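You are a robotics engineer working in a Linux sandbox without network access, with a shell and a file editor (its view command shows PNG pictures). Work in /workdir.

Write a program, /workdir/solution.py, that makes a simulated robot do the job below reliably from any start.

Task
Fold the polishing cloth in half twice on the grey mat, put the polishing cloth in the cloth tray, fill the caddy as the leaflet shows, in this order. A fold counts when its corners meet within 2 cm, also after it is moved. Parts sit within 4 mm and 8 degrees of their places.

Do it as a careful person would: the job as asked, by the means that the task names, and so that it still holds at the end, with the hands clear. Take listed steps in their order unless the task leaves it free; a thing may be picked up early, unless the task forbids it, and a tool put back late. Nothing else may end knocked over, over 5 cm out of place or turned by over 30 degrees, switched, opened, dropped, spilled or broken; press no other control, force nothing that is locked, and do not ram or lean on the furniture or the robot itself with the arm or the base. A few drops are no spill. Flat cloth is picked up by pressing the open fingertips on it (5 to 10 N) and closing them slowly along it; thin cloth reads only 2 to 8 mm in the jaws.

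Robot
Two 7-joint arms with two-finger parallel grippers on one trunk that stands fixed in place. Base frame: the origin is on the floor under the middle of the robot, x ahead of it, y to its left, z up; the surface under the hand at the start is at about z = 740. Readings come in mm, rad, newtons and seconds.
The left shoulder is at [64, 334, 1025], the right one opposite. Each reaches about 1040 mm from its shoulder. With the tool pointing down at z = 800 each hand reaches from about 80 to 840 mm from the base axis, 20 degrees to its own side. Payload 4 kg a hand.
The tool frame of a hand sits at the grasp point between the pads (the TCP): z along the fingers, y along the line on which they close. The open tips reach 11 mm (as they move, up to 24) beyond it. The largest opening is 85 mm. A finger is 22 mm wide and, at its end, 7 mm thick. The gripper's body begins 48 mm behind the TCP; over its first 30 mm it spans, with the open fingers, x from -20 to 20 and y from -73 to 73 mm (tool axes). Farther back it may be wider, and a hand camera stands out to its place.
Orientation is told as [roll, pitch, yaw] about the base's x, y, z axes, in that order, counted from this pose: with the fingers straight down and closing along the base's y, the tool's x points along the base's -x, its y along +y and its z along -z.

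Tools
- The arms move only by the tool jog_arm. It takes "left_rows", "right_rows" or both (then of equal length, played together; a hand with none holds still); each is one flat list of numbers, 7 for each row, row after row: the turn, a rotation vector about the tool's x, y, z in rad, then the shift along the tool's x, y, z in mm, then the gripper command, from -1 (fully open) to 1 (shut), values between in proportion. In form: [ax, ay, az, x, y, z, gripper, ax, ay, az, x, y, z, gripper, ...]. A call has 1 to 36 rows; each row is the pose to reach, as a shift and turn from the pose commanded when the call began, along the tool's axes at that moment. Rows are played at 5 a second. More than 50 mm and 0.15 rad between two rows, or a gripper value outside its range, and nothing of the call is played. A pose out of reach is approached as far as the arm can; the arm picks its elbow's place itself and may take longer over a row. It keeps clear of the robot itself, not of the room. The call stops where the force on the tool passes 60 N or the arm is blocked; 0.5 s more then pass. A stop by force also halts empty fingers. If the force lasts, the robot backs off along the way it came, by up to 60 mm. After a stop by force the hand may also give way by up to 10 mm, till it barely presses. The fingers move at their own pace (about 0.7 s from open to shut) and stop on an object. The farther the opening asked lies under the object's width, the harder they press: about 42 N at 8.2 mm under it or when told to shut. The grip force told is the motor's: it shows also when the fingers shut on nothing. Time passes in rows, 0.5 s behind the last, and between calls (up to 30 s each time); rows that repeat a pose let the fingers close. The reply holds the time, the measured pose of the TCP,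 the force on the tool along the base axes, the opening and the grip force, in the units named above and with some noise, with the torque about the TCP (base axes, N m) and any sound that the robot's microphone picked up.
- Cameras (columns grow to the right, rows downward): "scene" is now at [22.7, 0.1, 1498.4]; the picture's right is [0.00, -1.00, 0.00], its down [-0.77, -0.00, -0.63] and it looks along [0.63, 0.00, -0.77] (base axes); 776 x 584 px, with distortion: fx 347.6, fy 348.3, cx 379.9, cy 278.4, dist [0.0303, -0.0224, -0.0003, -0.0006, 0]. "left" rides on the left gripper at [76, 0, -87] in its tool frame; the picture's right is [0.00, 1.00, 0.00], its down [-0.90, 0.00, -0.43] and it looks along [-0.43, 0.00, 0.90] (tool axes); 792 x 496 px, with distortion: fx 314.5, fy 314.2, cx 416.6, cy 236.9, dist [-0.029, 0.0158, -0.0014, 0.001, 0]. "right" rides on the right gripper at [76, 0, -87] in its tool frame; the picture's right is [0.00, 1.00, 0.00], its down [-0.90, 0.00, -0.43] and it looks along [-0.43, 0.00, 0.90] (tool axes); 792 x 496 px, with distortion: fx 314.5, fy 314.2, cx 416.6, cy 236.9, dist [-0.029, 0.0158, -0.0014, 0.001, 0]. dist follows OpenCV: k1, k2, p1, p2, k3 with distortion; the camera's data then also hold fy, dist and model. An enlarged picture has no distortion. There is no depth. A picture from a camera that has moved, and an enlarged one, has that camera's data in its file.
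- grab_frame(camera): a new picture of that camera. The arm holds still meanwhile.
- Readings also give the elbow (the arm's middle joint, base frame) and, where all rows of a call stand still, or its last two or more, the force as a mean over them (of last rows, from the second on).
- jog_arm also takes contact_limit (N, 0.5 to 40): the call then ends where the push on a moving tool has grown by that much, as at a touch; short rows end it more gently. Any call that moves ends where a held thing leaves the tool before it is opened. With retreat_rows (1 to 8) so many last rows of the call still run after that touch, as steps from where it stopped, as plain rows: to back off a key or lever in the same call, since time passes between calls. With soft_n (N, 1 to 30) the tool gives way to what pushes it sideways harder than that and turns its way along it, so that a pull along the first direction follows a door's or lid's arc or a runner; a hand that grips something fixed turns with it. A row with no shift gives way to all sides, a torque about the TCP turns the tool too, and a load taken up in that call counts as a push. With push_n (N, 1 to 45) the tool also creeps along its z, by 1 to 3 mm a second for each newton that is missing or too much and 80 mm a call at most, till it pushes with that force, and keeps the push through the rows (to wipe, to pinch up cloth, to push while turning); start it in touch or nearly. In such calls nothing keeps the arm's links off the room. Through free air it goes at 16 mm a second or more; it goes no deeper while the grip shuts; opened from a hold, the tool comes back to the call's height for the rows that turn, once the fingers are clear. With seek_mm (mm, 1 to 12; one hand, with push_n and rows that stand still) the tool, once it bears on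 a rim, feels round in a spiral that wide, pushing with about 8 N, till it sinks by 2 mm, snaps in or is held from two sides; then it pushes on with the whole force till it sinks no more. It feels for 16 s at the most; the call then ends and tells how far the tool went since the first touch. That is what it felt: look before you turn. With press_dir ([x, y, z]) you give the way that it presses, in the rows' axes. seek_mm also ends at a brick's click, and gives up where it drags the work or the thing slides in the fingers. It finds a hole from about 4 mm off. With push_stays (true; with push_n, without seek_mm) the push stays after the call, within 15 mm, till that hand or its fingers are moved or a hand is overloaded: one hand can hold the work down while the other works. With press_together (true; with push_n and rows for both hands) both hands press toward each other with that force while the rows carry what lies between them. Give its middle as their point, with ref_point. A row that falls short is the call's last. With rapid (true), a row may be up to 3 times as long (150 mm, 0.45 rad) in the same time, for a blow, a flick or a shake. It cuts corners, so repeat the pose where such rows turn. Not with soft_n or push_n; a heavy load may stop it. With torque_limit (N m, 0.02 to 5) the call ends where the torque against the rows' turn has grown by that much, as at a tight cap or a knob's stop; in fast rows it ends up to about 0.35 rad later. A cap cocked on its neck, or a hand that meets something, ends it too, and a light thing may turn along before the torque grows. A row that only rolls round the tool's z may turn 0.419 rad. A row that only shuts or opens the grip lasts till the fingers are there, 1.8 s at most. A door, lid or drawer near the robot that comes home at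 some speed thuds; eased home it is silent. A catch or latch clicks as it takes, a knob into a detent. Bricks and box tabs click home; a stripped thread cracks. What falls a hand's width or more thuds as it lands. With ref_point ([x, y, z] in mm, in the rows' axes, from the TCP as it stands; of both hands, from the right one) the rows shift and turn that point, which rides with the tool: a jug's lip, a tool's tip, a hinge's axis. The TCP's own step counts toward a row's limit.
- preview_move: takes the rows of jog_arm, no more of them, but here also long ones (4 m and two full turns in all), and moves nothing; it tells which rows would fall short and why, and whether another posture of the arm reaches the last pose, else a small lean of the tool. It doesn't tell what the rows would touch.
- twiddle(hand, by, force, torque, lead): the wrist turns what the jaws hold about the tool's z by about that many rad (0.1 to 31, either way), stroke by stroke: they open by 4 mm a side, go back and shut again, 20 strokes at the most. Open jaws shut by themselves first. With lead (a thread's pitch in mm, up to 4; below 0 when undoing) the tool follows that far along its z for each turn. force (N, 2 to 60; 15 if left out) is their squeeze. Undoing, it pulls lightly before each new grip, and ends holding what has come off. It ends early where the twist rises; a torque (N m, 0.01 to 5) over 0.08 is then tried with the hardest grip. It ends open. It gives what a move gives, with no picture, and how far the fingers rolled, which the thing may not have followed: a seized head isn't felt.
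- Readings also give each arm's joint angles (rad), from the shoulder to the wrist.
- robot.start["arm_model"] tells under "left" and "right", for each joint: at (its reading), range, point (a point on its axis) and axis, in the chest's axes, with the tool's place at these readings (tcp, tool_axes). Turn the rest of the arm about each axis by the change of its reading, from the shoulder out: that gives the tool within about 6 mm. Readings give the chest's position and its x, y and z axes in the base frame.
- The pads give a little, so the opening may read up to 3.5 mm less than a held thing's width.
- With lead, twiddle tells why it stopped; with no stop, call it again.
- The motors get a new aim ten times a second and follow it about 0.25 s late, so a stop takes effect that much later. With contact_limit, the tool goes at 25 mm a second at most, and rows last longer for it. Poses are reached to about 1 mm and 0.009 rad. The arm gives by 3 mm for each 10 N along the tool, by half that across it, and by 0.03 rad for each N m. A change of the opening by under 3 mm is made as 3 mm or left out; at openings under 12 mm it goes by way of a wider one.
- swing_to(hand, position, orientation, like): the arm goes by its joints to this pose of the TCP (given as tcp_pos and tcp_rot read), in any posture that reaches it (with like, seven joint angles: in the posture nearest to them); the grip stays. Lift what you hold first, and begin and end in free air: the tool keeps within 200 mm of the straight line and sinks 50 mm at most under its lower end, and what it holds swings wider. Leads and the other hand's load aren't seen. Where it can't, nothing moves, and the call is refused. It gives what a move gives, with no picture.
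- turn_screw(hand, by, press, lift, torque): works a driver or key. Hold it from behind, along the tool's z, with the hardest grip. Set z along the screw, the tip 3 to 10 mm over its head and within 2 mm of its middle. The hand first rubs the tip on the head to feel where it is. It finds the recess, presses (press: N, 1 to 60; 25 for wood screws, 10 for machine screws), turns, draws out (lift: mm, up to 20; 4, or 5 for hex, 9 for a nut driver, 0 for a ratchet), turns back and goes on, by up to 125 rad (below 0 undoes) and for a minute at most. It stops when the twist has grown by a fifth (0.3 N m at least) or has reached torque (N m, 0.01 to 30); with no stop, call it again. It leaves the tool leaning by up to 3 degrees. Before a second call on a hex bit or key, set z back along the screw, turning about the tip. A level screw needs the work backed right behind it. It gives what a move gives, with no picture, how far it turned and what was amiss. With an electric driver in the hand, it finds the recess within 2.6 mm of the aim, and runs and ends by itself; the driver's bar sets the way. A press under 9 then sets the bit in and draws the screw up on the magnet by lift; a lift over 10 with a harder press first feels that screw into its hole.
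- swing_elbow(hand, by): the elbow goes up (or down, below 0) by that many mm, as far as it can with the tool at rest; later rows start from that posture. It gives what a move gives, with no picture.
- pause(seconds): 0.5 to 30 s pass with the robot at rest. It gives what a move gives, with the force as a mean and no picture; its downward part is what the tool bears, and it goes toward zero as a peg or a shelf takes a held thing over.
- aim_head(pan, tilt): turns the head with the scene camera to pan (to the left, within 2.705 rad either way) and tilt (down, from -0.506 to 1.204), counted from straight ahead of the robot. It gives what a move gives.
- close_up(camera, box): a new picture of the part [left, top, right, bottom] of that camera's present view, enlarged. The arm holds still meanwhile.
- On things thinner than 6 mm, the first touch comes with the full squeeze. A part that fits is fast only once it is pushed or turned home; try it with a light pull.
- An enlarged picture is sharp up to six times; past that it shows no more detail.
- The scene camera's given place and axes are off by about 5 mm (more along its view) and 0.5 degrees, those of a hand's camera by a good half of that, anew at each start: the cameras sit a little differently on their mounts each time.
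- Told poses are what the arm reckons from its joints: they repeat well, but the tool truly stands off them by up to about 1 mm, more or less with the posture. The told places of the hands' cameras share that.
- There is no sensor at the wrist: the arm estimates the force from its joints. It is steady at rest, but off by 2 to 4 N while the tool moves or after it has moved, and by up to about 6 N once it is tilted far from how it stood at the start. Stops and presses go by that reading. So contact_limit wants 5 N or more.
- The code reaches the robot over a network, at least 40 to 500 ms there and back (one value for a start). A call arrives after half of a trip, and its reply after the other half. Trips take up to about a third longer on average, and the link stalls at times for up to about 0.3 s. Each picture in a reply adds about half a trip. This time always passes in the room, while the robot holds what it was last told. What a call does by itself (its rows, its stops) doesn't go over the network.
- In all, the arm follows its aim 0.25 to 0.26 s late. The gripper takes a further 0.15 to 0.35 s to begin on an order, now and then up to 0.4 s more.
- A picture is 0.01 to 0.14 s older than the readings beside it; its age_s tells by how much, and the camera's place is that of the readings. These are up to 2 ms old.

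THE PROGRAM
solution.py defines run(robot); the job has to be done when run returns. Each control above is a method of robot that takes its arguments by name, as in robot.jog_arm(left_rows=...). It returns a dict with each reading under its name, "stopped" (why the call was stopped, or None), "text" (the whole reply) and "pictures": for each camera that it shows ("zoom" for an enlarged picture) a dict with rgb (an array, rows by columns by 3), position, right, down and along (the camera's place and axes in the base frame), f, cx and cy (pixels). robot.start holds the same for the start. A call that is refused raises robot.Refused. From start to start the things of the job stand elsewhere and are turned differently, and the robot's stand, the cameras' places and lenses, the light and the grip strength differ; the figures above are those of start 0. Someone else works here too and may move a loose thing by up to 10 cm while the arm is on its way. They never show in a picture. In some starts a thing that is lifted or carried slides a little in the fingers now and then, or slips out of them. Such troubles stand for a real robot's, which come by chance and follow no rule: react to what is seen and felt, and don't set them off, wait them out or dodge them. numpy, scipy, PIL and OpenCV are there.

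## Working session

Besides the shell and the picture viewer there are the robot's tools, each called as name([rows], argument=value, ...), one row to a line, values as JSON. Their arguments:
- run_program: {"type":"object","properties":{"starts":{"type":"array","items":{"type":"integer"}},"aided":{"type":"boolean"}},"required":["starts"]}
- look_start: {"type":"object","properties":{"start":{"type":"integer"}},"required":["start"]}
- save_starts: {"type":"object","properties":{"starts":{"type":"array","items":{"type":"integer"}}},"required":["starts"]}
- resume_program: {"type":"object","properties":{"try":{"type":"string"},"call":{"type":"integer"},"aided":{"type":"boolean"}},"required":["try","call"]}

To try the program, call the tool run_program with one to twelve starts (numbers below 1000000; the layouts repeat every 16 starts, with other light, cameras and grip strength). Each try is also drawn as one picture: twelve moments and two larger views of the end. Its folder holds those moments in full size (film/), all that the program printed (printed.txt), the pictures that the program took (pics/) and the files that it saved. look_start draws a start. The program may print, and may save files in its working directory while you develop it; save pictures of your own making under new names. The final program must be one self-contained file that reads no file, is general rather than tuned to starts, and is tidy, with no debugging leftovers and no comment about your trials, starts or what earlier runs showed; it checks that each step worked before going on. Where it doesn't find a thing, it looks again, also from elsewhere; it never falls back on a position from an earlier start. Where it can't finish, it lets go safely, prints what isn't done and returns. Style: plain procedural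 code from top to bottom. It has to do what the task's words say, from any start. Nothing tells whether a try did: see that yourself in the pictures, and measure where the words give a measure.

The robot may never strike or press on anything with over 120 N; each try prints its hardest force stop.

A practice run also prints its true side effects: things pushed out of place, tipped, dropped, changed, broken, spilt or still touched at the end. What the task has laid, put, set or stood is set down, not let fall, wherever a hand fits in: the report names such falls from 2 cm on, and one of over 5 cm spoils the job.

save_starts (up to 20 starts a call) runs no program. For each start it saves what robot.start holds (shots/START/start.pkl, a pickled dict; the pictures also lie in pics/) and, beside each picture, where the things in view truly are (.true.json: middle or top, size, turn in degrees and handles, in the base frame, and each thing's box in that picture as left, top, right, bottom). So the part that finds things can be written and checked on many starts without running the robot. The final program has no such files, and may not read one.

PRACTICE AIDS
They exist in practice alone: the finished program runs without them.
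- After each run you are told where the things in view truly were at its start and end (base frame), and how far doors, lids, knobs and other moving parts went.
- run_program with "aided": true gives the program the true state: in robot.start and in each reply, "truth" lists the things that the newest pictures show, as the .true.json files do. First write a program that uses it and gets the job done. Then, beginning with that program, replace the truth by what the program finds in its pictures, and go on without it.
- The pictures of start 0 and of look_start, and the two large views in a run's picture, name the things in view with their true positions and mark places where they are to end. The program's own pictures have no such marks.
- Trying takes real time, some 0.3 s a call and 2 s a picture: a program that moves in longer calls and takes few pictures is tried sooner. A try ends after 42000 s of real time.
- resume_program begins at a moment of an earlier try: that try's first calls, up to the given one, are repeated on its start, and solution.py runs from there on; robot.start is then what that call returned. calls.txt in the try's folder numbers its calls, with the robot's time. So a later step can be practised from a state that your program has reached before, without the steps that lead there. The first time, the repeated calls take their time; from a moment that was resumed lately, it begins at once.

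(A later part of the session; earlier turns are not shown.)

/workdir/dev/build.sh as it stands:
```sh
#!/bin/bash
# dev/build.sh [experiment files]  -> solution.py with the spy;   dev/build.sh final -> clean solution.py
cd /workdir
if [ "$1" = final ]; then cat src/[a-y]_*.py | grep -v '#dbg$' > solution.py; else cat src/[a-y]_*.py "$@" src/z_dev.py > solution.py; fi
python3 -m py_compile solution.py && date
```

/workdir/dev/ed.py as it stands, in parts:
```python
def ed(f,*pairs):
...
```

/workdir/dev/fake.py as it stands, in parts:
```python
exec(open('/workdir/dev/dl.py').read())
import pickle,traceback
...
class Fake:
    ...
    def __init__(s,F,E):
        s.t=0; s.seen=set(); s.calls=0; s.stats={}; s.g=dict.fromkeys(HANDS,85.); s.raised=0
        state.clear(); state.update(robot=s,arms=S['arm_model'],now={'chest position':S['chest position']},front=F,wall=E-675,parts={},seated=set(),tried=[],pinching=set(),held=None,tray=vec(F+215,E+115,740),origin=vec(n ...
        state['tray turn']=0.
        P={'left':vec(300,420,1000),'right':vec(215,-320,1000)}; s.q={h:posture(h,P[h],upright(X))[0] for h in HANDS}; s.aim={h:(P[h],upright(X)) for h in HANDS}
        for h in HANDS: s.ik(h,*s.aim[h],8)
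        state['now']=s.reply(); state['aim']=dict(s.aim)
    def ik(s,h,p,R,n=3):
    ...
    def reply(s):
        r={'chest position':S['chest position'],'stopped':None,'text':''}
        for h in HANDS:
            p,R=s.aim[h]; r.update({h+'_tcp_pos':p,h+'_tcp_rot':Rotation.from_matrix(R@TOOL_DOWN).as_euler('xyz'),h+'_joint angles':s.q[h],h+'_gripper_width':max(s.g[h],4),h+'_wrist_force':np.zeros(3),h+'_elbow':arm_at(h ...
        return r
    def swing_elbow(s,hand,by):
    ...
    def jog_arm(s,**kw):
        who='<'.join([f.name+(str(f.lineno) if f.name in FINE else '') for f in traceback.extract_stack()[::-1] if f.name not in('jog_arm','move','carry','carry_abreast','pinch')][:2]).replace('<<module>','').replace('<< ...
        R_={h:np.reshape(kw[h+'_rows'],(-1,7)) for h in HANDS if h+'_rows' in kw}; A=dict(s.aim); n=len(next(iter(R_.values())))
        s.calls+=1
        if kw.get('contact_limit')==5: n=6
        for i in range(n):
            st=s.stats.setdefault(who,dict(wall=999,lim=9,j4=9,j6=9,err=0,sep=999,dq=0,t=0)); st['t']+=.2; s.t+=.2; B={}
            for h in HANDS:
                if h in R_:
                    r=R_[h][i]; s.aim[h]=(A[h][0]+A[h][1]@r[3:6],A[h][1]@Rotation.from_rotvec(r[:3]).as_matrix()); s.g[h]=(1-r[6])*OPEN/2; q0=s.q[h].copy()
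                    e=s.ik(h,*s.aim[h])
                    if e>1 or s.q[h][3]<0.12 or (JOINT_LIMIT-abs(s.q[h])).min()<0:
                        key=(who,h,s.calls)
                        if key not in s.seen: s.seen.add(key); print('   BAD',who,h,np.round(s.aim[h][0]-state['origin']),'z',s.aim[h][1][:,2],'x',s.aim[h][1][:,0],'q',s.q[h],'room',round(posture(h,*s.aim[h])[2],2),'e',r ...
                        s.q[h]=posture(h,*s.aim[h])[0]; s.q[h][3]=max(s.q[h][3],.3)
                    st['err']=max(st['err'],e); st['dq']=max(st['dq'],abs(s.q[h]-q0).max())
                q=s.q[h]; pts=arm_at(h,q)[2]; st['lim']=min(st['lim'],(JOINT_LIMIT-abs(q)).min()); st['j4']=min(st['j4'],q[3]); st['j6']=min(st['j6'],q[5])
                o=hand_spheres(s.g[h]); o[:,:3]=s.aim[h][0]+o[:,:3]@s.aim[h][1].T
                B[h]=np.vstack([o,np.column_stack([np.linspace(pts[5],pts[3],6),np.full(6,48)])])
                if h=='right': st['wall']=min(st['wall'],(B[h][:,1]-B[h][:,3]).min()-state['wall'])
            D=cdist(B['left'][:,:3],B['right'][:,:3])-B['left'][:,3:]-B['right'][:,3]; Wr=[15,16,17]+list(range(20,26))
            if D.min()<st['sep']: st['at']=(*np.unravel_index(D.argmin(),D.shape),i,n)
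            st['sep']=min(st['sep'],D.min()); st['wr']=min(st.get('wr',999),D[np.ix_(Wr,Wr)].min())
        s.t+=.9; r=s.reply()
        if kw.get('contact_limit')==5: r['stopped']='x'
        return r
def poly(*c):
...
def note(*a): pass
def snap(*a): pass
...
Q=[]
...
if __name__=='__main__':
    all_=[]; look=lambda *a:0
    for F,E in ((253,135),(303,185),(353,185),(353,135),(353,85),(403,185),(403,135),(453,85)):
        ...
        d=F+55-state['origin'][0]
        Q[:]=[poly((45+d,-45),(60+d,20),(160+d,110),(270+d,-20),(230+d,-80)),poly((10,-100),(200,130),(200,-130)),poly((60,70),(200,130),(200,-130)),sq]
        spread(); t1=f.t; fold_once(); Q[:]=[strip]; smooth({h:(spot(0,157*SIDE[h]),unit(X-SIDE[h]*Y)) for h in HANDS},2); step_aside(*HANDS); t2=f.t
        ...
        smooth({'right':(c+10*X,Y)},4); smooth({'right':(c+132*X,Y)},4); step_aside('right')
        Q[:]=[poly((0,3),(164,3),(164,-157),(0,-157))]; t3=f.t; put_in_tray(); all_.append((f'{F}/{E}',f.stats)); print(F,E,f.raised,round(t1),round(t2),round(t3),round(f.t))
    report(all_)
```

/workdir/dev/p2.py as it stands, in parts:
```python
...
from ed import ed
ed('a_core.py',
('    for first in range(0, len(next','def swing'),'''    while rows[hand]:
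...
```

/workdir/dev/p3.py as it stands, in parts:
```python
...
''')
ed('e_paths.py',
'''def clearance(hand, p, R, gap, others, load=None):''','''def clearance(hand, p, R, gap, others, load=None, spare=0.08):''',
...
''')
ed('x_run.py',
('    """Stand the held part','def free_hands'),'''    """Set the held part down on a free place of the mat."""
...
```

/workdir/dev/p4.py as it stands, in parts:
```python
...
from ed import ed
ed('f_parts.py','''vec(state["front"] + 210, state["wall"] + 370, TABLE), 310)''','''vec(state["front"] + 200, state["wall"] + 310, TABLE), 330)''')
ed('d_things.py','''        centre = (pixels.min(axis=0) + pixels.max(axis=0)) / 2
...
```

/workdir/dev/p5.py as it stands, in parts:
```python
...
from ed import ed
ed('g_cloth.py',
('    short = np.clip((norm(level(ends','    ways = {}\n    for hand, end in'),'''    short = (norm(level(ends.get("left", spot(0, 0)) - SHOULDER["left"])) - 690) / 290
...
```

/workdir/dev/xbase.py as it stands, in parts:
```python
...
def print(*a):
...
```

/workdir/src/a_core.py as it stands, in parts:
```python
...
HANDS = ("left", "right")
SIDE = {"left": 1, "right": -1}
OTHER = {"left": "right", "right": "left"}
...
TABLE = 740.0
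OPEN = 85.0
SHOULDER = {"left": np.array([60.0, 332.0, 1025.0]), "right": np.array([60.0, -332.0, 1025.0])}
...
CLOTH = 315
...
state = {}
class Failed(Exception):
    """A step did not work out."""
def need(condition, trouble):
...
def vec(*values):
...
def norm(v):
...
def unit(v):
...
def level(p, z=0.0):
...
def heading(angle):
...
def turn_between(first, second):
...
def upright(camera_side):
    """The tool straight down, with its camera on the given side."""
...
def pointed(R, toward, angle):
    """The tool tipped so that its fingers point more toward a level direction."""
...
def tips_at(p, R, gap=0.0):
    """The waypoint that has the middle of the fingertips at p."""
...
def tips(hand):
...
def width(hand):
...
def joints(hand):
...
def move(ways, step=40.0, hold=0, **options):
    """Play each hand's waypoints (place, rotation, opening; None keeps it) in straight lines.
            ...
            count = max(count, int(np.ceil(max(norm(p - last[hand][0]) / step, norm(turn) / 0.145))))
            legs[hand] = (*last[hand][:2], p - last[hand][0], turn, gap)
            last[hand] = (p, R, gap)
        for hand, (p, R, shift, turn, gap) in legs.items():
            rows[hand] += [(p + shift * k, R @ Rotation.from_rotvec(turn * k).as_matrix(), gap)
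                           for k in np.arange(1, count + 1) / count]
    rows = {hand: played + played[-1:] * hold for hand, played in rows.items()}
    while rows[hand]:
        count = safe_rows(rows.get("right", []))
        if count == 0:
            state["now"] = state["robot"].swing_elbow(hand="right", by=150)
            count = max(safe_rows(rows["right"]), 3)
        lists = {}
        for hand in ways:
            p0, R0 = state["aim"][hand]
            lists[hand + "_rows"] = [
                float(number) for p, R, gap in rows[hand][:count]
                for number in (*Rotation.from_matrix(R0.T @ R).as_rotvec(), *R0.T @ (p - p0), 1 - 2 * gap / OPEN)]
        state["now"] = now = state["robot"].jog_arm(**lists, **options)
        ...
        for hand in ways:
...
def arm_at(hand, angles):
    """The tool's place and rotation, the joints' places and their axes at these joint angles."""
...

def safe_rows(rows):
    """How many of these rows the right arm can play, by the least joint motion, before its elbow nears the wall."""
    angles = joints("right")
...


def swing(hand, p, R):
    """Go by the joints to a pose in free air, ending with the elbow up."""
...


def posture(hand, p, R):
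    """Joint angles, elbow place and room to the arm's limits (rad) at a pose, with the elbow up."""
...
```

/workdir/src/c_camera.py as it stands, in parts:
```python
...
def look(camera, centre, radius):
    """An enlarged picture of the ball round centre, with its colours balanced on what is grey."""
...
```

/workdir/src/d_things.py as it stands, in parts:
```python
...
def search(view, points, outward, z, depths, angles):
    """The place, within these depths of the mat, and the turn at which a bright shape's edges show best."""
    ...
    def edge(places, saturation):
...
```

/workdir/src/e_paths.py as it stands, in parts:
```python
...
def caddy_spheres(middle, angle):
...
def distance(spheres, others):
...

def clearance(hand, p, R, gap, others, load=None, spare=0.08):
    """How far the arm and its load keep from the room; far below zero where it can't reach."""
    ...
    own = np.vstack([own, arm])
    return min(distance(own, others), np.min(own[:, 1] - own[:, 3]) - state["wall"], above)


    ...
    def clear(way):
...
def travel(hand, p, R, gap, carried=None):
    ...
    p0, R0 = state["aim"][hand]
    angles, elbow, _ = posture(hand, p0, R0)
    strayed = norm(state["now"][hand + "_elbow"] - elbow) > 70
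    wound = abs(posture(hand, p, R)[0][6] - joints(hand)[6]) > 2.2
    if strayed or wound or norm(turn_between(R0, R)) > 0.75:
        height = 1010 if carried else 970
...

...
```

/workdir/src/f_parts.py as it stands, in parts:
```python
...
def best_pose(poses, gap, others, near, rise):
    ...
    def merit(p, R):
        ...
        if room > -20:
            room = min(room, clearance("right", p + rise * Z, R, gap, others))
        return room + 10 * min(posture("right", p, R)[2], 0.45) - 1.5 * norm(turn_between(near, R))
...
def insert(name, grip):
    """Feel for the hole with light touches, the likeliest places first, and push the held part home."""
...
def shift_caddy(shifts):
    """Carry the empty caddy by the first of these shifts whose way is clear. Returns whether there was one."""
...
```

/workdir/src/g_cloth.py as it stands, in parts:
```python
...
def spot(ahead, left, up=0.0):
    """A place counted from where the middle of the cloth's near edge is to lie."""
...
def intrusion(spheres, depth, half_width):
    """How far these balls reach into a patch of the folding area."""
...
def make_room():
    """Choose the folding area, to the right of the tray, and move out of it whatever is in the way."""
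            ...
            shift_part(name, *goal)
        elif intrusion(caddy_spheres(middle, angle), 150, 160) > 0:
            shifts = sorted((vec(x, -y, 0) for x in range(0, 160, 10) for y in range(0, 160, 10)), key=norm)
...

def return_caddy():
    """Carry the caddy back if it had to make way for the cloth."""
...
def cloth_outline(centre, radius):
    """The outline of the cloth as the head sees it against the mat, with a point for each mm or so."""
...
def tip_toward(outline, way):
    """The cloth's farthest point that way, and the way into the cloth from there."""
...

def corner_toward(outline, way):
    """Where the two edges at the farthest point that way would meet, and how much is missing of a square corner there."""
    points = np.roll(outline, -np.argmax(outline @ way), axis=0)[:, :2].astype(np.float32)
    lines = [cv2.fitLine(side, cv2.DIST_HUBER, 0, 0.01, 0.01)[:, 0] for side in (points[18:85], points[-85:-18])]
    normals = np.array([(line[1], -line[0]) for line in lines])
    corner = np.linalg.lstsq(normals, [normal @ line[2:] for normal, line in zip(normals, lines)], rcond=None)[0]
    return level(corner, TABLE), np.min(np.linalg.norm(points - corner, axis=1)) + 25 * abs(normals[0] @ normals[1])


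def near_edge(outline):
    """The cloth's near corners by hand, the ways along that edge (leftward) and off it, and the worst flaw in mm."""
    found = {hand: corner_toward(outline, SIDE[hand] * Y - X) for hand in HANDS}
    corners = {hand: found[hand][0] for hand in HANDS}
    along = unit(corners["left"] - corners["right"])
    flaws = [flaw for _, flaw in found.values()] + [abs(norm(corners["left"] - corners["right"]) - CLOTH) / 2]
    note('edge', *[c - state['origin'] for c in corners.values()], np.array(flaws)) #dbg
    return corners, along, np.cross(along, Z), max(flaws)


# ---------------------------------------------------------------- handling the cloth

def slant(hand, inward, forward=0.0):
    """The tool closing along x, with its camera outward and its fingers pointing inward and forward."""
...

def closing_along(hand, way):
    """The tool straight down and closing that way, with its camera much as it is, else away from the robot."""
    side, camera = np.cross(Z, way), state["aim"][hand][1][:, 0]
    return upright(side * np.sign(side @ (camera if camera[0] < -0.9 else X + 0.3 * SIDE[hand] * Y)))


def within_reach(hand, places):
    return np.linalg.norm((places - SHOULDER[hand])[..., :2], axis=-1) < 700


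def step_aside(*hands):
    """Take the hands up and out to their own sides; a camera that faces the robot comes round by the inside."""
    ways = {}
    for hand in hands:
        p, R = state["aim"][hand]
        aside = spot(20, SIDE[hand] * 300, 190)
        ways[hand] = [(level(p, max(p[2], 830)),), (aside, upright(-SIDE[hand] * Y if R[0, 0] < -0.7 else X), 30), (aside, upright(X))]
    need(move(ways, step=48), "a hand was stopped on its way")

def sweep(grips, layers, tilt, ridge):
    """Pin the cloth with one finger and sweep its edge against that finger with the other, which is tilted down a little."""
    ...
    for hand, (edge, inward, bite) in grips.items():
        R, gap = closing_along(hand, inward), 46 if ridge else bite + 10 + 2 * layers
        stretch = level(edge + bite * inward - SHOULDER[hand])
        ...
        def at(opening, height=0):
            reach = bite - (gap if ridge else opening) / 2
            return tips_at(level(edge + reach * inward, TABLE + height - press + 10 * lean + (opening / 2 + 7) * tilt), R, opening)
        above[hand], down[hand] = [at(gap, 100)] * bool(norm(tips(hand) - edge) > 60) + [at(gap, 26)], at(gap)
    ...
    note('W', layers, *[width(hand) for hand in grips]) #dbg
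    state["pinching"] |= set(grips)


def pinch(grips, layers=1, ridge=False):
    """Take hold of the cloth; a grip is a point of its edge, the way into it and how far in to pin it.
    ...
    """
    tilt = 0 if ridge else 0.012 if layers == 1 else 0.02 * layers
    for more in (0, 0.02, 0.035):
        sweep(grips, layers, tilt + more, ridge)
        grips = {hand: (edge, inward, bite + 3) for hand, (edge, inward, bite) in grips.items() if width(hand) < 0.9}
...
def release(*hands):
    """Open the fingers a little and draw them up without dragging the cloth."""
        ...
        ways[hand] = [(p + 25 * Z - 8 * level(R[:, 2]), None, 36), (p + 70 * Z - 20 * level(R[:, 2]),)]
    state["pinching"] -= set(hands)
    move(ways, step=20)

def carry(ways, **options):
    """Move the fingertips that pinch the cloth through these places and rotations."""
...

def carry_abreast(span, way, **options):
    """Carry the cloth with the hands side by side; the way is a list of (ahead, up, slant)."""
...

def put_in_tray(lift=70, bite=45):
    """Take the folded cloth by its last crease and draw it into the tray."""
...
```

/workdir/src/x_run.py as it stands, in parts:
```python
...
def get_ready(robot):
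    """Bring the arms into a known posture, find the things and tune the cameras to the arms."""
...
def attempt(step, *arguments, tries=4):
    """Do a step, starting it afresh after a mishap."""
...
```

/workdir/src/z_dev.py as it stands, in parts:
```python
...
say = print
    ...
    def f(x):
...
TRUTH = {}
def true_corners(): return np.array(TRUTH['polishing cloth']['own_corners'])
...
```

View /workdir/view/a.png

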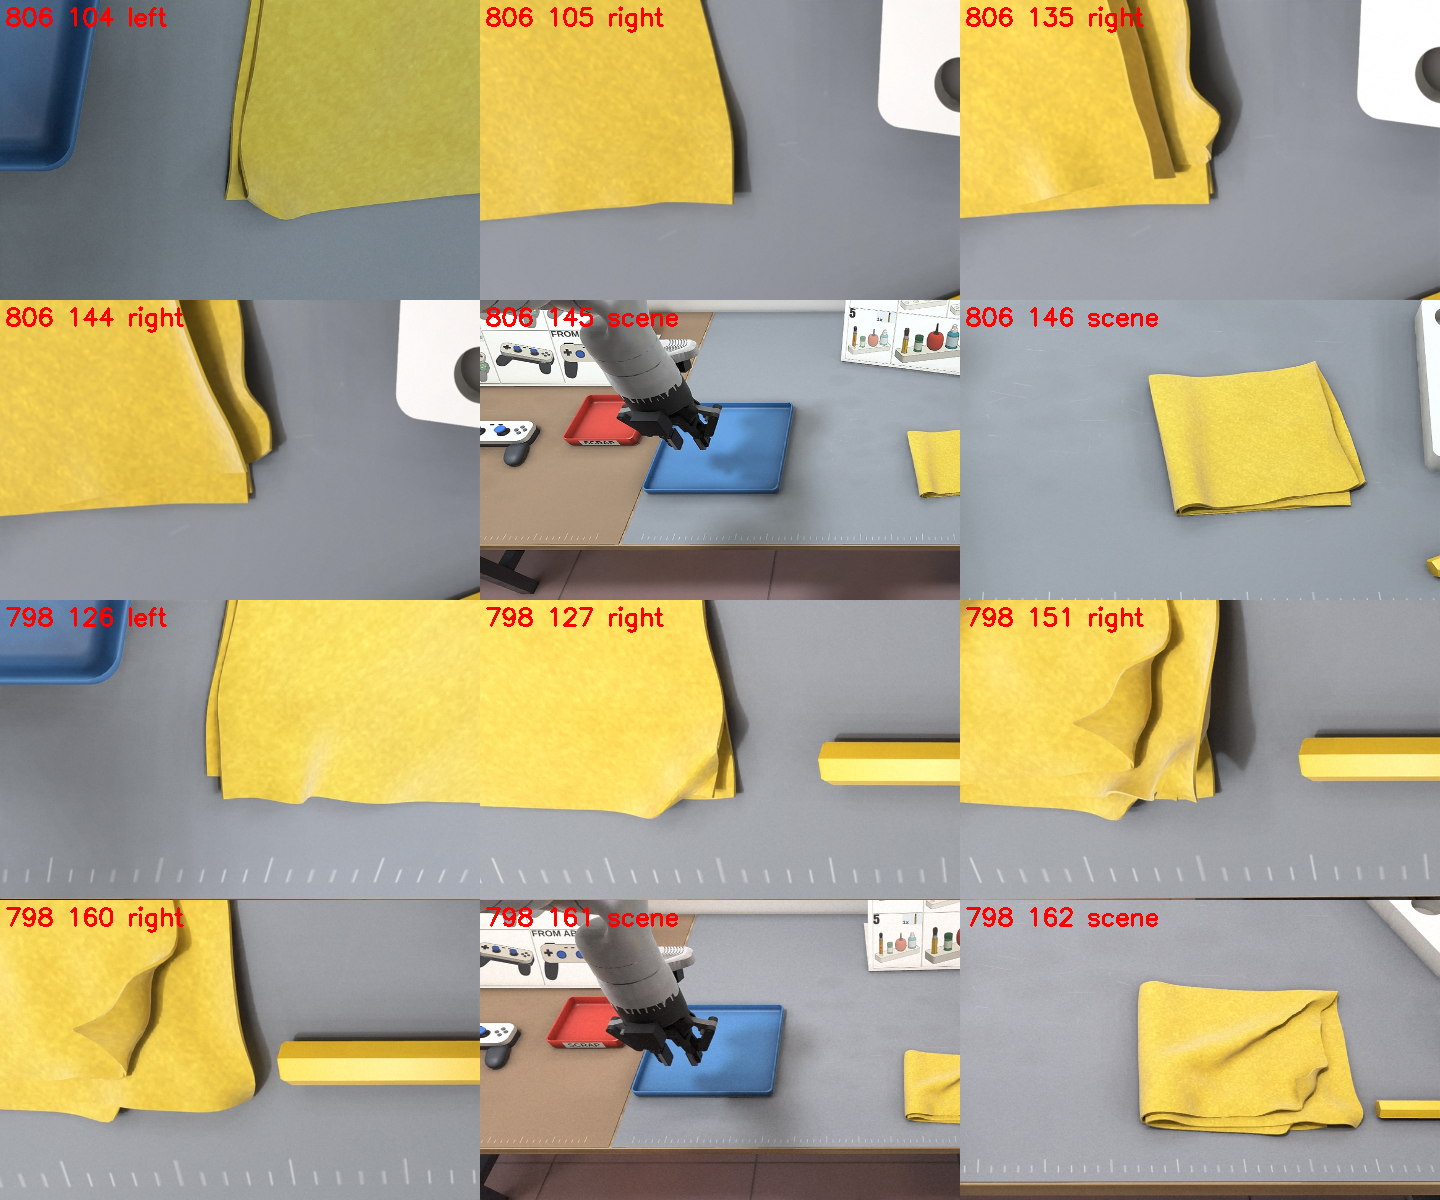

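```bash
cd /workdir; cp -r src /tmp/src_ctx8; cat > /tmp/e1.py <<'E'
import sys; sys.path.insert(0,'/workdir/dev')
from ed import ed
ed('a_core.py',
('        count = safe_rows(rows.get("right", []))','        lists = {}'),
'''        count = safe_rows(rows.get("right", []), 92)
        if count == 0:
            if joints("right")[5] > 0.25 and elbow_strayed("right") > 25:
                state["now"] = state["robot"].swing_elbow(hand="right", by=150)
            count = safe_rows(rows["right"], 92) or min(safe_rows(rows["right"], 62), 4)
            need(count, "the right elbow would come too near the wall")
''',
('def safe_rows(rows):','def swing('),
'''def elbow_strayed(hand):
    """How far the elbow is from its highest place."""
    return norm(state["now"][hand + "_elbow"] - posture(hand, *state["aim"][hand])[1])


def safe_rows(rows, margin):
    """How many of these rows the right arm can play, by the least joint motion, before its elbow nears the wall."""
    angles, wall = joints("right"), state.get("wall", -490)
    first = arm_at("right", angles)[2][3, 1]
    for count, (p, R, _) in enumerate(rows[:36]):
        for _ in range(3):
            at, turned, points, axes = arm_at("right", angles)
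            slopes = np.hstack([np.cross(axes, at - points) / 1000, axes]).T
            angles = angles + np.linalg.lstsq(slopes, np.append((p - at) / 1000, turn_between(turned, R)), rcond=0.01)[0]
        if points[3, 1] < min(np.clip(posture("right", p, R)[1][1] - 20, wall + 62, wall + margin), max(first - 2, wall + 56)):
            return count
    return 36


''')
ed('e_paths.py',
'def clearance(hand, p, R, gap','''def elbow_room(hand, p, R):
    """How far the elbow keeps from the wall, toward which it drifts when the wrist is nearly straight."""
    angles, elbow, _ = posture(hand, p, R)
    return elbow[1] - state["wall"] - 58 - 200 * max(0.62 - angles[5], 0)


def clearance(hand, p, R, gap''',
'- state["wall"], above)','- state["wall"], above, elbow_room(hand, p, R))',
'''    angles, elbow, _ = posture(hand, p0, R0)
    strayed = norm(state["now"][hand + "_elbow"] - elbow) > 70
''','',
'if strayed or wound','if elbow_strayed(hand) > 70 or wound')
ed('f_parts.py',
'clearance("right", p + rise * Z, R, gap, others))','clearance("right", p + rise * Z, R, gap, others), elbow_room("right", p + 170 * Z, R) + 10)')
ed('g_cloth.py',
('        elif intrusion(caddy_spheres','def return_caddy'),
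'''        elif intrusion(caddy_spheres(middle, angle), 190, 185) > 0:
            shifts = sorted((vec(x, -y, 0) for x in range(0, 200, 10) for y in range(0, 160, 10)), key=norm)
            patches = [(200, 197)] + [(162, 172)] * bool(intrusion(caddy_spheres(middle, angle), 150, 160) > 0)
            if not shift_caddy([shift for patch in patches for shift in shifts if intrusion(caddy_spheres(middle + shift, angle), *patch) < 0]):
                return
        else:
            return


''',
('def corner_toward','# ---------------------------------------------------------------- handling'),
'''def corner_toward(outline, way):
    """The cloth's corner that way, and how far in mm it is from a flat, square one."""
    points = np.roll(outline, -np.argmax(outline @ way), axis=0)[:, :2].astype(np.float32)
    lines = [cv2.fitLine(side, cv2.DIST_HUBER, 0, 0.01, 0.01)[:, 0] for side in (points[18:85], points[-85:-18])]
    normals = np.array([(line[1], -line[0]) for line in lines])
    meeting = np.linalg.lstsq(normals, [normal @ line[2:] for normal, line in zip(normals, lines)], rcond=None)[0]
    gaps = np.linalg.norm(points - meeting, axis=1)
    return level(points[gaps.argmin()], TABLE), gaps.min() + 25 * abs(normals[0] @ normals[1])


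def near_edge(outline):
    """The cloth's near corners by hand, the ways along that edge (leftward) and off it, and the worst flaw in mm."""
    found = {hand: corner_toward(outline, SIDE[hand] * Y - X) for hand in HANDS}
    corners = {hand: found[hand][0] for hand in HANDS}
    along = unit(corners["left"] - corners["right"])
    flaws = [flaw for _, flaw in found.values()] + [abs(norm(corners["left"] - corners["right"]) - CLOTH) / 2]
    note('edge', *[c - state['origin'] for c in corners.values()], np.array(flaws)) #dbg
    return corners, along, np.cross(along, Z), max(flaws)


''',
('def closing_along','def sweep'),
'''def closing_along(hand, way):
    """The tool straight down and closing that way, with its camera outward or away from the robot."""
    side = np.cross(Z, way)
    return upright(side * np.sign(side @ (X + 1.5 * SIDE[hand] * Y)))


def within_reach(hand, place):
    return norm(level(place - SHOULDER[hand])) < 735


def step_aside(*hands):
    """Take the hands up and out to their own sides."""
    need(move({hand: [(level(state["aim"][hand][0], max(state["aim"][hand][0][2], 830)),), (spot(20, SIDE[hand] * 300, 190), upright(X), 30)]
               for hand in hands}, step=48), "a hand was stopped on its way")


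''',
'''    state["pinching"] |= set(grips)''','''    state["pinching"].update({hand: bite for hand, (_, _, bite) in grips.items()})''',
'''    state["pinching"] -= set(hands)
''','''        state["pinching"].pop(hand, None)
''',
'def sweep(grips, layers, tilt, ridge):','def sweep(grips, layers, tilt):',
'46 if ridge else bite + 10','bite + 10',
'(gap if ridge else opening) / 2','opening / 2',
'def pinch(grips, layers=1, ridge=False):','def pinch(grips, layers=1):',
'0 if ridge else 0.012','0.012',
'tilt + more, ridge)','tilt + more)',
('def carry_abreast','def put_in_tray'),
'''def carry_abreast(span, way, aside=0.0, **options):
    """Carry the cloth with the hands side by side; the way is a list of (ahead, up, slant)."""
    carry({hand: [(spot(ahead, aside + SIDE[hand] * span / 2, up), slant(hand, inward, inward / 5 + max(spot(ahead, 0)[0] - 680, 0) / 400))
                  for ahead, up, inward in way] for hand in HANDS}, **options)


def lay_out(span, aside=0.0):
    """Lay the hanging cloth down away from the robot, so that its lowest part is nearest, and look at it."""
    if span > 330:
        carry_abreast(span, [(-20, 235, 0.5), (40, 175, 0.3), (155, 85, 0.15)], step=30)
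        carry_abreast(span - 15, [(190, 62, 0.12)])
    else:
        carry_abreast(span, [(-20, 298, 0.6), (85, 205, 0.6), (225, 80, 0.3), (262, 52, 0.3)], aside, step=30)
    return cloth_outline(spot(110, 0), 230)


def take_near_side():
    """Pinch the cloth as it lies: its nearest tip with the right hand, its edge near the leftmost tip with the left."""
    step_aside(*HANDS)
    outline = cloth_outline(spot(150, 40), 400)
    near, inward = tip_toward(outline, -X - 0.5 * Y)
    left = tip_toward(outline, Y)[0]
    along = unit(left - near)
    back = np.cross(along, Z)
    side = outline[np.abs((left - outline) @ along - 55) < 2]
    need(pinch({"right": (near, inward, 33)}), "the fingers can't get hold of the cloth")
    carry({"right": [(tips("right") + 8 * Z, pointed(state["aim"]["right"][1], Y - 0.5 * X, 0.3))]})
    need(pinch({"left": (side[np.argmin(side @ back)], back, 38)}), "the fingers can't get hold of the cloth")


def hang_taut():
    """Lift the cloth by both grips and draw them apart till it is taut. Returns their distance."""
    span = min(norm(tips("left") - tips("right")), 380)
    carry_abreast(span, [(110, 150, 0.3), (90, 340, 0.6), (-20, 365, 0.6)], hold=1)
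    carry_abreast(min(span + 120, 410), [(-20, 365, 0.6)], step=2.2, contact_limit=5)
    note('taut', span, norm(tips("left") - tips("right")), state['now']['left_wrist_force'], state['now']['right_wrist_force']) #dbg
    span = norm(tips("left") - tips("right")) - 5
    carry_abreast(span, [(-20, 365, 0.6)], hold=4)
    return span


def spread(rounds=7):
    """Lay the cloth out flat, whatever state it is in, and keep hold of its far corners. Returns its outline.

    Whichever way a cloth hangs, its lowest point is a corner. So each hand in turn takes the lowest point,
    till they hold the two ends of one edge.
    """
    take_near_side()
    hand, by_corner = "right", dict.fromkeys(HANDS, False)
    for _ in range(rounds):
        span = hang_taut()
        outline = lay_out(span)
        corners, along, back, flaw = near_edge(outline)
        if span < 310 and along[1] > 0.9 and flaw < 30:
            if all(by_corner.values()) and span > 250:
                off_centre = (corners["left"] + corners["right"])[1] / 2 - spot(0, 0)[1]
                if abs(off_centre) > 12:
                    carry_abreast(span, [(105, 260, 0.6), (55, 335, 0.6), (-20, 335, 0.6)], -off_centre, hold=5)
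                    outline = lay_out(span, -off_centre)
                return outline
            carry_abreast(span, [(235, 36, 0.3)])
            release(*HANDS)
            step_aside(*HANDS)
            outline = cloth_outline(spot(110, 0), 230)
            corners, along, back, _ = near_edge(outline)
            grips = {hand: (corners[hand], unit(back - SIDE[hand] * along), 32) for hand in HANDS}
            flaws = {hand: corner_toward(outline, SIDE[hand] * Y - X)[1] for hand in HANDS}
        else:
            tip, inward = tip_toward(outline, -X)
            ahead, left, _ = tip - state["origin"]
            if -SIDE[hand] * left > min(120, 150 - 1.2 * ahead) or not within_reach(hand, tip + 32 * inward):
                hand = OTHER[hand]
            if span <= 330:
                carry_abreast(span, [(240, 48, 0.6)])
            release(hand)
            grips, flaws = {hand: (tip, inward, 32)}, {hand: corner_toward(outline, -X)[1]}
            note('tip', hand, tip - state['origin'], inward, flaws[hand]) #dbg
            hand = OTHER[hand]
        need(pinch(grips), "the fingers can't get hold of the cloth")
        by_corner.update({hand: flaw < 14 and width(hand) < 3.6 for hand, flaw in flaws.items()})
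    raise Failed("the cloth won't lie flat")


def fold_once(outline, overshoot=8, wider=5, tilt=0.25):
    """Bring the far corners, which the hands hold, back onto the near ones."""
    corners, along, back, _ = near_edge(outline)
    span = np.clip(norm(tips("left") - tips("right")), 262, 285)
    middle, ways = (corners["left"] + corners["right"]) / 2, {}
    for hand in HANDS:
        inset = state["pinching"][hand] / np.sqrt(2) - overshoot
        R0 = state["aim"][hand][1]
        turn = turn_between(R0, pointed(closing_along(hand, back - SIDE[hand] * along), 0.1 * back - SIDE[hand] * along, tilt))
        ways[hand] = [(middle + ahead * back + SIDE[hand] * (span / 2 + share * wider) * along + up * Z, Rotation.from_rotvec(turn * share).as_matrix() @ R0)
                      for ahead, up, share in ((240, 78, 0), (190, 105, 0.1), (140, 110, 0.3), (75, 80, 0.6), (inset + 14, 35, 0.9), (inset, 10, 1))]
    carry(ways, step=30, hold=1)
    release(*HANDS)
    return corners, along, back


def pat(places, layers):
    """Tip over what stands up at the top layer's rim and press it flat; a place is a point of the rim and the way in."""
    def way(*stops):
        return {hand: [tips_at(level(place + inside * inward, TABLE + 2 * layers + up), closing_along(hand, inward)) for inside, up in stops]
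                for hand, (place, inward) in places.items()}

    need(move(way((46, 70), (46, 20)), step=48), "a hand was stopped on its way to the cloth")
    move(way((12, 17), (8, 8), (8, -3.5)), step=10, hold=2)
    note('F', *[state['now'][hand + '_wrist_force'][2] for hand in places]) #dbg
    move(way((8, 15), (8, 70)))


def fold_again(near=30, tilt=0.55, bite=44, wipe=True, far=16, overshoot=3):
    """Take the left end of the doubled cloth with both hands and turn it over onto the right end, like a page."""
    outline = cloth_outline(spot(80, 0), 200)
    corners, along, back, _ = near_edge(outline)

    def rim(end, ahead):
        points = outline[np.abs((outline - corners[end]) @ back - ahead) < 6]
        return corners[end] + ahead * back + SIDE[end] * np.max(SIDE[end] * (points - corners[end]) @ along) * along

    depth = np.max(((outline - corners["left"]) @ back)[(corners["left"] - outline) @ along < 60]) - 7
    note('depth', depth) #dbg
    need(130 < depth < 180, "the first fold is not in half")
    places = {"left": depth - far, "right": near}
    for hand, ahead in places.items():
        need(pinch({hand: (rim("left", ahead), -along, bite)}, layers=2), "the fingers missed the cloth")
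        if hand == "left":
            carry({hand: [(tips(hand) + 14 * Z, pointed(pointed(upright(back), -back, 0.2), -along, 0.85))]})
    ends = {hand: rim("right", ahead - 2) + (state["pinching"][hand] - 2 - overshoot) * along for hand, ahead in places.items()}
    ends["right"] += ((rim("left", near) - corners["left"] - rim("right", near) + corners["right"]) @ along - 2 * (rim("left", near) - corners["left"]) @ along) * along
    short = (norm(level(ends["left"] - SHOULDER["left"])) - 690) / 290
    lasts = {"left": pointed(pointed(upright(back), back, np.clip(short / 2, -0.15, 0.2)), -along, max(short + 0.1, 0.85 - tilt)),
             "right": pointed(pointed(upright(back), back, 0.15 + np.clip(short / 2, 0, 0.15)), along, tilt)}
    ways = {}
    for hand, end in ends.items():
        start, first = level(tips(hand), TABLE), state["aim"][hand][1]
        turn = turn_between(first, lasts[hand])
        ways[hand] = [(start + share * (end - start) + up * Z, Rotation.from_rotvec(turn * min(2 * share, 1)).as_matrix() @ first)
                      for share, up in ((0.1, 42), (0.3, 95), (0.5, 117), (0.7, 95), (0.88, 48), (1, 17))]
    carry(ways, step=30, hold=1)
    snap('laid2', spot(80, -80), 150) #dbg
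    move({hand: (state["aim"][hand][0] + 3 * Z, None, 26) for hand in HANDS}, hold=1)
    state["pinching"].clear()
    away = {hand: -42 * along + 3 * Z if wipe else -35 * state["aim"][hand][1][:, 2] - 10 * along for hand in HANDS}
    move({hand: [(state["aim"][hand][0] + away[hand],), (state["aim"][hand][0] + away[hand] + 60 * Z + 40 * Y * (hand == "left"),)] for hand in HANDS}, step=15)
    step_aside(*HANDS)
    return corners["right"], along, back, depth


''',
'''    ends["right"] += ((rim("left", near) - corners["left"] - rim("right", near) + corners["right"]) @ along - 2 * (rim("left", near) - corners["left"]) @ along) * along
''',
'''    ends["right"] = corners["right"] + (near - 2) * back + ((corners["left"] - tips("right")) @ along - 2 - overshoot) * along
''')
ed('x_run.py','pinching=set()','pinching={}')
E
python3 /tmp/e1.py; sed -i 's/pinching=set()/pinching={}/' dev/fake.py
python3 - <<'E'
import re
s=open('/workdir/dev/fake.py').read()
i=s.index("        Q[:]=[poly((45+d"); j=s.index("        Q[:]=[poly((0,3)")
s=s[:i]+'''        def apex(x,y,a): u=heading(a+np.pi/4)*200; w=heading(a-np.pi/4)*200; return poly((x,y),(x+u[0],y+u[1]),(x+w[0],y+w[1]))
        Q[:]=[poly((45+d,-45),(60+d,20),(160+d,110),(270+d,-20),(230+d,-80)),apex(0,-70,A1),apex(5,0,A2),sq]; f.tauts=[250,358,281]
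        o=spread(); t1=f.t; c,al,ba=fold_once(o); Q[:]=[strip]; step_aside(*HANDS); pat({h:(c[h],unit(X-SIDE[h]*Y)) for h in HANDS},2); step_aside(*HANDS); t2=f.t
        oblique(c)
        for v in eval(sys.argv[1]): c,al,ba,de=fold_again(*v)
        pat({'right':(c+45*X,Y)},4); pat({'right':(c+12*X,Y)},4); step_aside('right'); oblique({'right':c})
'''+s[j:]
s=s.replace("if kw.get('contact_limit')==5: n=6","""if kw.get('contact_limit')==5:
            sp=norm(tips('left')-tips('right')); n=int(np.clip((s.tauts.pop(0)-sp)/4.4,1,n)) if s.tauts else 6""")
s=s.replace("max(s.g[h],4)","max(s.g[h],3)").replace("    all_=[]; look","    A1,A2=eval(sys.argv[2]) if len(sys.argv)>2 else (.4,0); exec(open('/workdir/dev/h4.py').read().split('#---')[0])\n    all_=[]; look")
s=s.replace("put_in_tray(); all_","put_in_tray(); oblique({'right':state['tray']+vec(-80,-80,0)}); all_")
open('/workdir/dev/fake.py','w').write(s)
E
cat > dev/h4.py <<'E'


def oblique(places):
    ways = {}
    for h, c in places.items():
        R = slant(h, 0.35, 0.15); ways[h] = [(level(c, 750) + 20 * X - 100 * R[:, 2], R, OPEN)]
    move(ways, step=48, hold=1)
    for h, c in places.items(): look(h, level(c, 750) + 15 * X, 55)
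    step_aside(*places)
#---
def corner_shots(tag, close=True):
    k = true_corners()
    look('scene', level(k.mean(0), 745) + 60 * X + 70 * Y * (np.ptp(k[:, 1]) < 100), 115 + np.ptp(k[:, 1]) / 4)
    k = true_corners(); note('K', tag, k - state['origin'], TRUTH['polishing cloth']['top_z'] - 740, round(cdist(k, k).max()))
    return k
def pairs(k):
    out = {}
    for h in HANDS:
        a, b = np.argsort(-SIDE[h] * k[:, 1])[:2]
        out[h] = (k[a], k[b]) if a in state['tops'] else (k[b], k[a])
    return out
V2 = [(24, .3, 44, 0), (24, .55, 44, 1), (34, .3, 44, 1), (34, .55, 44, 0), (24, .3, 52, 1), (24, .55, 52, 0),
      (34, .3, 52, 0), (34, .55, 52, 1), (24, .3, 44, 1), (24, .55, 44, 0), (34, .3, 44, 0), (34, .55, 44, 1)]
def first(v):
    make_room(); note('origin', state['origin'], state['front'])
    o = spread(5); k = true_corners(); state['tops'] = list(np.argsort(-k[:, 2] - k[:, 0])[:2])
    state['near'] = fold_once(o); step_aside(*HANDS)
def mend(v):
    k = corner_shots('fold1'); P = pairs(k); corners, along, back = state['near']
    d = {h: unit(back - SIDE[h] * along) for h in HANDS}
    note('E1', *[P[h][0] - P[h][1] for h in HANDS])
    if max(norm(a - b) for a, b in P.values()) > 75: raise Failed('bad fold 1')
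    pat({h: (corners[h], d[h]) for h in HANDS}, 2); oblique(corners)
    k = corner_shots('patted'); P = pairs(k); note('E1', *[P[h][0] - P[h][1] for h in HANDS])
def second(v):
    note('V', *V2[v])
    c, along, back, depth = fold_again(*V2[v])
    k = corner_shots('fold2')
    need(cdist(k, k).max() < 90, 'bad fold 2')
    pat({'right': (c + 45 * back, along)}, 4); corner_shots('pat45'); pat({'right': (c + 12 * back, along)}, 4); oblique({'right': c})
    corner_shots('pat12')
def third(v):
    put_in_tray((55, 85)[v % 2], (38, 50)[v // 2 % 2])
    k = corner_shots('tray'); oblique({'right': k.mean(0)})
def experiment(robot):
    st = int(re.search(r'start(\d+)', os.getcwd()).group(1)); v = st // 16 % 12
    get_ready(robot)
    try:
        attempt(first, v, tries=1); attempt(mend, v, tries=1); attempt(second, v, tries=1); attempt(third, v, tries=1)
    except Failed as e: say('gave up cloth', e)
E
python3 dev/fake.py "[(24,.3,44,1)]" 2>&1 | cut -c1-200 | tail -40
```

```text
253 135 1 84 103 158 183
303 185 1 84 103 158 183
353 185 0 84 103 158 183
353 135 0 84 103 158 183
353 85 0 85 103 158 183
403 185 0 85 103 158 183
403 135 0 85 103 158 183
453 85 0 85 103 158 183
sweep<take_near_side1196 wall=201.35@303/185 lim=0.49@253/135 j6=0.44@253/135 wr=37.14@453/85 sep=37.14@453/85 [15, 15, 5, 8]
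hang_taut<spread       wall=62.61@353/185 lim=0.44@453/85 j6=0.50@253/135 wr=54.52@453/85 sep=52.54@453/85 [14, 9, 0, 14]
step_aside             wall=46.66@303/185 lim=0.32@253/135 j6=0.48@253/135 wr=206.69@403/135 sep=206.69@403/135 [17, 17, 0, 7]
pat                    wall=61.33@303/185 lim=0.31@253/135 j6=0.32@253/135 wr=152.95@403/135 sep=152.95@403/135 [17, 17, 7, 8]
oblique                wall=44.80@303/185 lim=0.17@253/135 j6=0.25@253/135 wr=259.82@253/135 sep=224.15@253/135 [8, 14, 10, 12]
step_aside<oblique     wall=44.78@303/185 lim=0.17@253/135 j6=0.25@253/135 wr=259.82@253/135 sep=224.15@253/135 [8, 14, 0, 11]
sweep<fold_again1294   wall=106.09@303/185 lim=0.46@253/135 j6=0.53@353/85 wr=118.98@353/135 sep=31.16@453/85 [8, 18, 4, 6]
fold_again1308         wall=107.22@353/185 lim=0.17@353/85 j6=-0.08@353/85 wr=107.16@453/85 sep=37.88@253/135 [8, 18, 13, 15]
fold_again1310         wall=106.43@353/185 lim=0.17@353/85 j6=-0.06@353/85 wr=107.16@453/85 sep=32.99@253/135 [8, 18, 0, 2]
fold_again1313         wall=46.37@253/135 lim=0.16@253/135 j6=-0.05@353/85 wr=107.16@453/85 sep=32.99@253/135 [8, 18, 0, 8]
step_aside<fold_again1314 wall=45.83@253/135 lim=0.22@253/135 j6=0.22@353/85 wr=138.09@453/85 sep=62.16@253/135 [8, 18, 0, 11]
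sweep<put_in_tray      wall=45.48@303/185 lim=0.52@253/135 j6=0.72@303/185 wr=187.75@453/85 sep=172.04@453/85 [16, 9, 5, 8]
put_in_tray            wall=45.48@303/185 lim=0.46@253/135 j6=0.36@253/135 wr=225.68@453/85 sep=199.89@453/85 [16, 9, 0, 24]
release<put_in_tray    wall=45.48@303/185 lim=0.52@253/135 j6=0.62@253/135 wr=671.40@253/135 sep=597.01@253/135 [6, 9, 4, 5]
```

```bash
cd /workdir; python3 dev/fake.py "[(34,.55,52,0)]" "(.9,-.5)" 2>&1 | cut -c1-170 | grep -E 'BAD|fold_again13|spread|Err|Fail'; python3 dev/fake.py "[(24,.55,44,1)]" "(-.8,.8)" 2>&1 | cut -c1-170 | grep -E 'BAD|spread|Err|Fail'
```

```text
Failed: the right elbow would come too near the wall
   BAD lay_out<spread left [-22. 206. 281.] z [ 0.09 -0.5  -0.86] x [ 0.05  0.87 -0.49] q [-1.35 -0.02 -1.42  2.09 -0.64  1.01 -1.28] room 0.42 e 4
    o=spread(); t1=f.t; c,al,ba=fold_once(o); Q[:]=[strip]; step_aside(*HANDS); pat({h:(c[h],unit(X-SIDE[h]*Y)) for h in HANDS},2); step_aside(*HANDS); t2=f.t
  File "<string>", line 1249, in spread
Failed: the cloth won't lie flat
```

```bash
cd /workdir; python3 dev/fake.py "[(34,.55,52,0)]" "(.7,-.5)" 2>&1 | cut -c1-170 | tail -12; python3 dev/fake.py "[(24,.55,44,1)]" "(-.6,.6)" 2>&1 | cut -c1-170 | grep -E 'BAD|spread|Err|Fail|fold_again13'
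```

```text
Traceback (most recent call last):
  File "/workdir/dev/fake.py", line 75, in <module>
    for v in eval(sys.argv[1]): c,al,ba,de=fold_again(*v)
                                           ~~~~~~~~~~^^^^
  File "<string>", line 1308, in fold_again
  File "<string>", line 1164, in carry
  File "<string>", line 175, in move
  File "<string>", line 65, in need
Failed: the right elbow would come too near the wall
Failed: the right elbow would come too near the wall
```

```bash
cd /workdir; cat > dev/q17.py <<'E'
import sys; sys.argv=['x','[]']
src=open('/workdir/dev/fake.py').read().split("if __name__")[0]; exec(src)
def sim(F,E,tilt,sched,lean=0.15,lean0=0.15):
    f=Fake(F,E); o=state['origin']; R0=pointed(upright(X),X,lean0); R1=pointed(pointed(upright(X),X,lean),Y,tilt); turn=turn_between(R0,R1)
    a=spot(24,113); b=spot(22,-118); f.q['right']=posture('right',tips_at(a,R0)[0],R0)[0]; f.ik('right',*tips_at(a,R0)[:2],8); out=[]
    for s in np.linspace(0,1,21):
        up=np.interp(s,(0,.1,.3,.5,.7,.88,1),(0,42,95,117,95,48,17)); R=Rotation.from_rotvec(turn*sched(s)).as_matrix()@R0; p=tips_at(a+s*(b-a)+up*Z,R)[0]
        f.ik('right',p,R); out.append((arm_at('right',f.q['right'])[2][3,1]-state['wall'],posture('right',p,R)[1][1]-state['wall'],f.q['right'][5],f.q['right'][1]))
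    out=np.array(out); return out[:,0].min().round(),out[:,1].min().round(),out[:,2].min().round(2),abs(out[:,3]).min().round(2)
for F,E in ((253,135),(303,185),(353,185),(403,185)):
  for tilt in (.3,.45,.55):
    print(F,E,tilt,*[tuple(map(float,sim(F,E,tilt,sc,l))) for sc,l in ((lambda s:s,.15),(lambda s:min(2*s,1),.15),(lambda s:s*s,.15),(lambda s:s,0),(lambda s:s,.3))])
E
python3 dev/q17.py
```

```text
253 135 0.3 (162.0, 248.0, -0.0, 0.37) (162.0, 248.0, -0.0, 0.38) (162.0, 248.0, -0.0, 0.38) (155.0, 243.0, 0.28, 0.41) (215.0, 261.0, -0.34, 0.34)
253 135 0.45 (73.0, 213.0, -0.04, 0.37) (74.0, 213.0, -0.04, 0.44) (72.0, 213.0, -0.04, 0.37) (79.0, 211.0, 0.25, 0.41) (112.0, 220.0, -0.4, 0.34)
253 135 0.55 (16.0, 186.0, -0.04, 0.37) (18.0, 186.0, -0.04, 0.47) (15.0, 186.0, -0.04, 0.37) (28.0, 188.0, 0.25, 0.41) (46.0, 188.0, -0.41, 0.34)
303 185 0.3 (157.0, 232.0, 0.04, 0.44) (157.0, 232.0, 0.04, 0.44) (157.0, 232.0, 0.04, 0.45) (144.0, 225.0, 0.32, 0.49) (213.0, 247.0, -0.26, 0.41)
303 185 0.45 (74.0, 203.0, -0.04, 0.44) (75.0, 203.0, -0.04, 0.49) (74.0, 203.0, -0.04, 0.44) (71.0, 197.0, 0.25, 0.48) (126.0, 217.0, -0.38, 0.41)
303 185 0.55 (18.0, 181.0, -0.07, 0.44) (19.0, 181.0, -0.07, 0.52) (17.0, 181.0, -0.07, 0.44) (20.0, 177.0, 0.23, 0.48) (65.0, 193.0, -0.43, 0.41)
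353 185 0.3 (155.0, 231.0, 0.08, 0.46) (155.0, 231.0, 0.08, 0.46) (155.0, 231.0, 0.08, 0.47) (144.0, 224.0, 0.35, 0.51) (204.0, 244.0, -0.23, 0.42)
353 185 0.45 (73.0, 202.0, -0.0, 0.46) (73.0, 202.0, -0.0, 0.51) (73.0, 202.0, -0.0, 0.46) (72.0, 196.0, 0.29, 0.5) (117.0, 214.0, -0.33, 0.43)
353 185 0.55 (17.0, 181.0, -0.03, 0.46) (17.0, 181.0, -0.03, 0.54) (17.0, 181.0, -0.03, 0.46) (23.0, 177.0, 0.27, 0.5) (56.0, 191.0, -0.38, 0.43)
403 185 0.3 (150.0, 226.0, 0.19, 0.53) (150.0, 226.0, 0.19, 0.54) (150.0, 226.0, 0.19, 0.54) (146.0, 221.0, 0.46, 0.58) (180.0, 236.0, -0.1, 0.49)
403 185 0.45 (72.0, 198.0, 0.13, 0.53) (71.0, 198.0, 0.13, 0.58) (73.0, 198.0, 0.13, 0.53) (81.0, 194.0, 0.41, 0.57) (93.0, 207.0, -0.18, 0.5)
403 185 0.55 (20.0, 178.0, 0.1, 0.53) (18.0, 178.0, 0.1, 0.61) (20.0, 178.0, 0.1, 0.53) (35.0, 175.0, 0.39, 0.57) (34.0, 186.0, -0.21, 0.5)
```

```bash
cd /workdir; sed -i 's/turn \* min(2 \* share, 1)/turn * share/' src/g_cloth.py; sed -i '/^V2/,/^def first/{s/\.55/.42/g;s/\.3,/.25,/g}' dev/h4.py; grep -A1 ^V2 dev/h4.py; python3 dev/fake.py "[(24,.42,44,1)]" "(-.6,.6)" 2>&1 | cut -c1-170 | grep -E 'BAD|spread|Err|Fail|fold_again13';python3 dev/fake.py "[(34,.25,52,0)]" "(.7,-.5)" 2>&1 | cut -c1-170 | grep -E 'BAD|spread|Err|Fail|fold_again13'; dev/build.sh dev/h4.py
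```

```text
V2 = [(24, .25, 44, 0), (24, .42, 44, 1), (34, .25, 44, 1), (34, .42, 44, 0), (24, .25, 52, 1), (24, .42, 52, 0),
      (34, .25, 52, 0), (34, .42, 52, 1), (24, .25, 44, 1), (24, .42, 44, 0), (34, .25, 44, 0), (34, .42, 44, 1)]
Failed: the right elbow would come too near the wall
hang_taut<spread       wall=61.30@353/185 lim=0.44@453/85 j6=0.50@253/135 wr=54.52@453/85 sep=52.54@453/85 [14, 9, 0, 14]
lay_out<spread         wall=69.34@303/185 lim=0.38@253/135 j6=0.72@353/85 wr=239.01@453/85 sep=204.45@453/85 [3, 2, 14, 17]
fold_again1308         wall=138.65@303/185 lim=0.21@353/85 j6=-0.03@353/85 wr=100.54@453/85 sep=32.35@253/135 [8, 18, 13, 15]
fold_again1310         wall=137.43@303/185 lim=0.21@353/85 j6=-0.02@353/85 wr=100.54@453/85 sep=27.11@253/135 [8, 18, 0, 2]
fold_again1313         wall=92.62@303/185 lim=0.21@353/85 j6=0.02@353/85 wr=108.43@453/85 sep=35.27@253/135 [8, 18, 0, 8]
step_aside<fold_again1314 wall=69.99@303/185 lim=0.28@353/85 j6=0.34@353/85 wr=157.63@453/85 sep=85.28@253/135 [8, 18, 0, 9]
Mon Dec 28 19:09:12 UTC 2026
```

```bash
cd /workdir; python3 dev/fake.py "[(24,.42,44,1)]" "(-.6,.6)" 2>&1 | cut -c1-170 | tail -12; sed -n '1308,1314p' solution.py | cut -c1-120
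```

```text
Traceback (most recent call last):
  File "/workdir/dev/fake.py", line 75, in <module>
    for v in eval(sys.argv[1]): c,al,ba,de=fold_again(*v)
                                           ~~~~~~~~~~^^^^
  File "<string>", line 1313, in fold_again
  File "<string>", line 175, in move
  File "<string>", line 65, in need
Failed: the right elbow would come too near the wall
    carry(ways, step=30, hold=1)
    snap('laid2', spot(80, -80), 150) #dbg
    move({hand: (state["aim"][hand][0] + 3 * Z, None, 26) for hand in HANDS}, hold=1)
    state["pinching"].clear()
    away = {hand: -42 * along + 3 * Z if wipe else -35 * state["aim"][hand][1][:, 2] - 10 * along for hand in HANDS}
    move({hand: [(state["aim"][hand][0] + away[hand],), (state["aim"][hand][0] + away[hand] + 60 * Z + 40 * Y * (hand ==
    step_aside(*HANDS)
```

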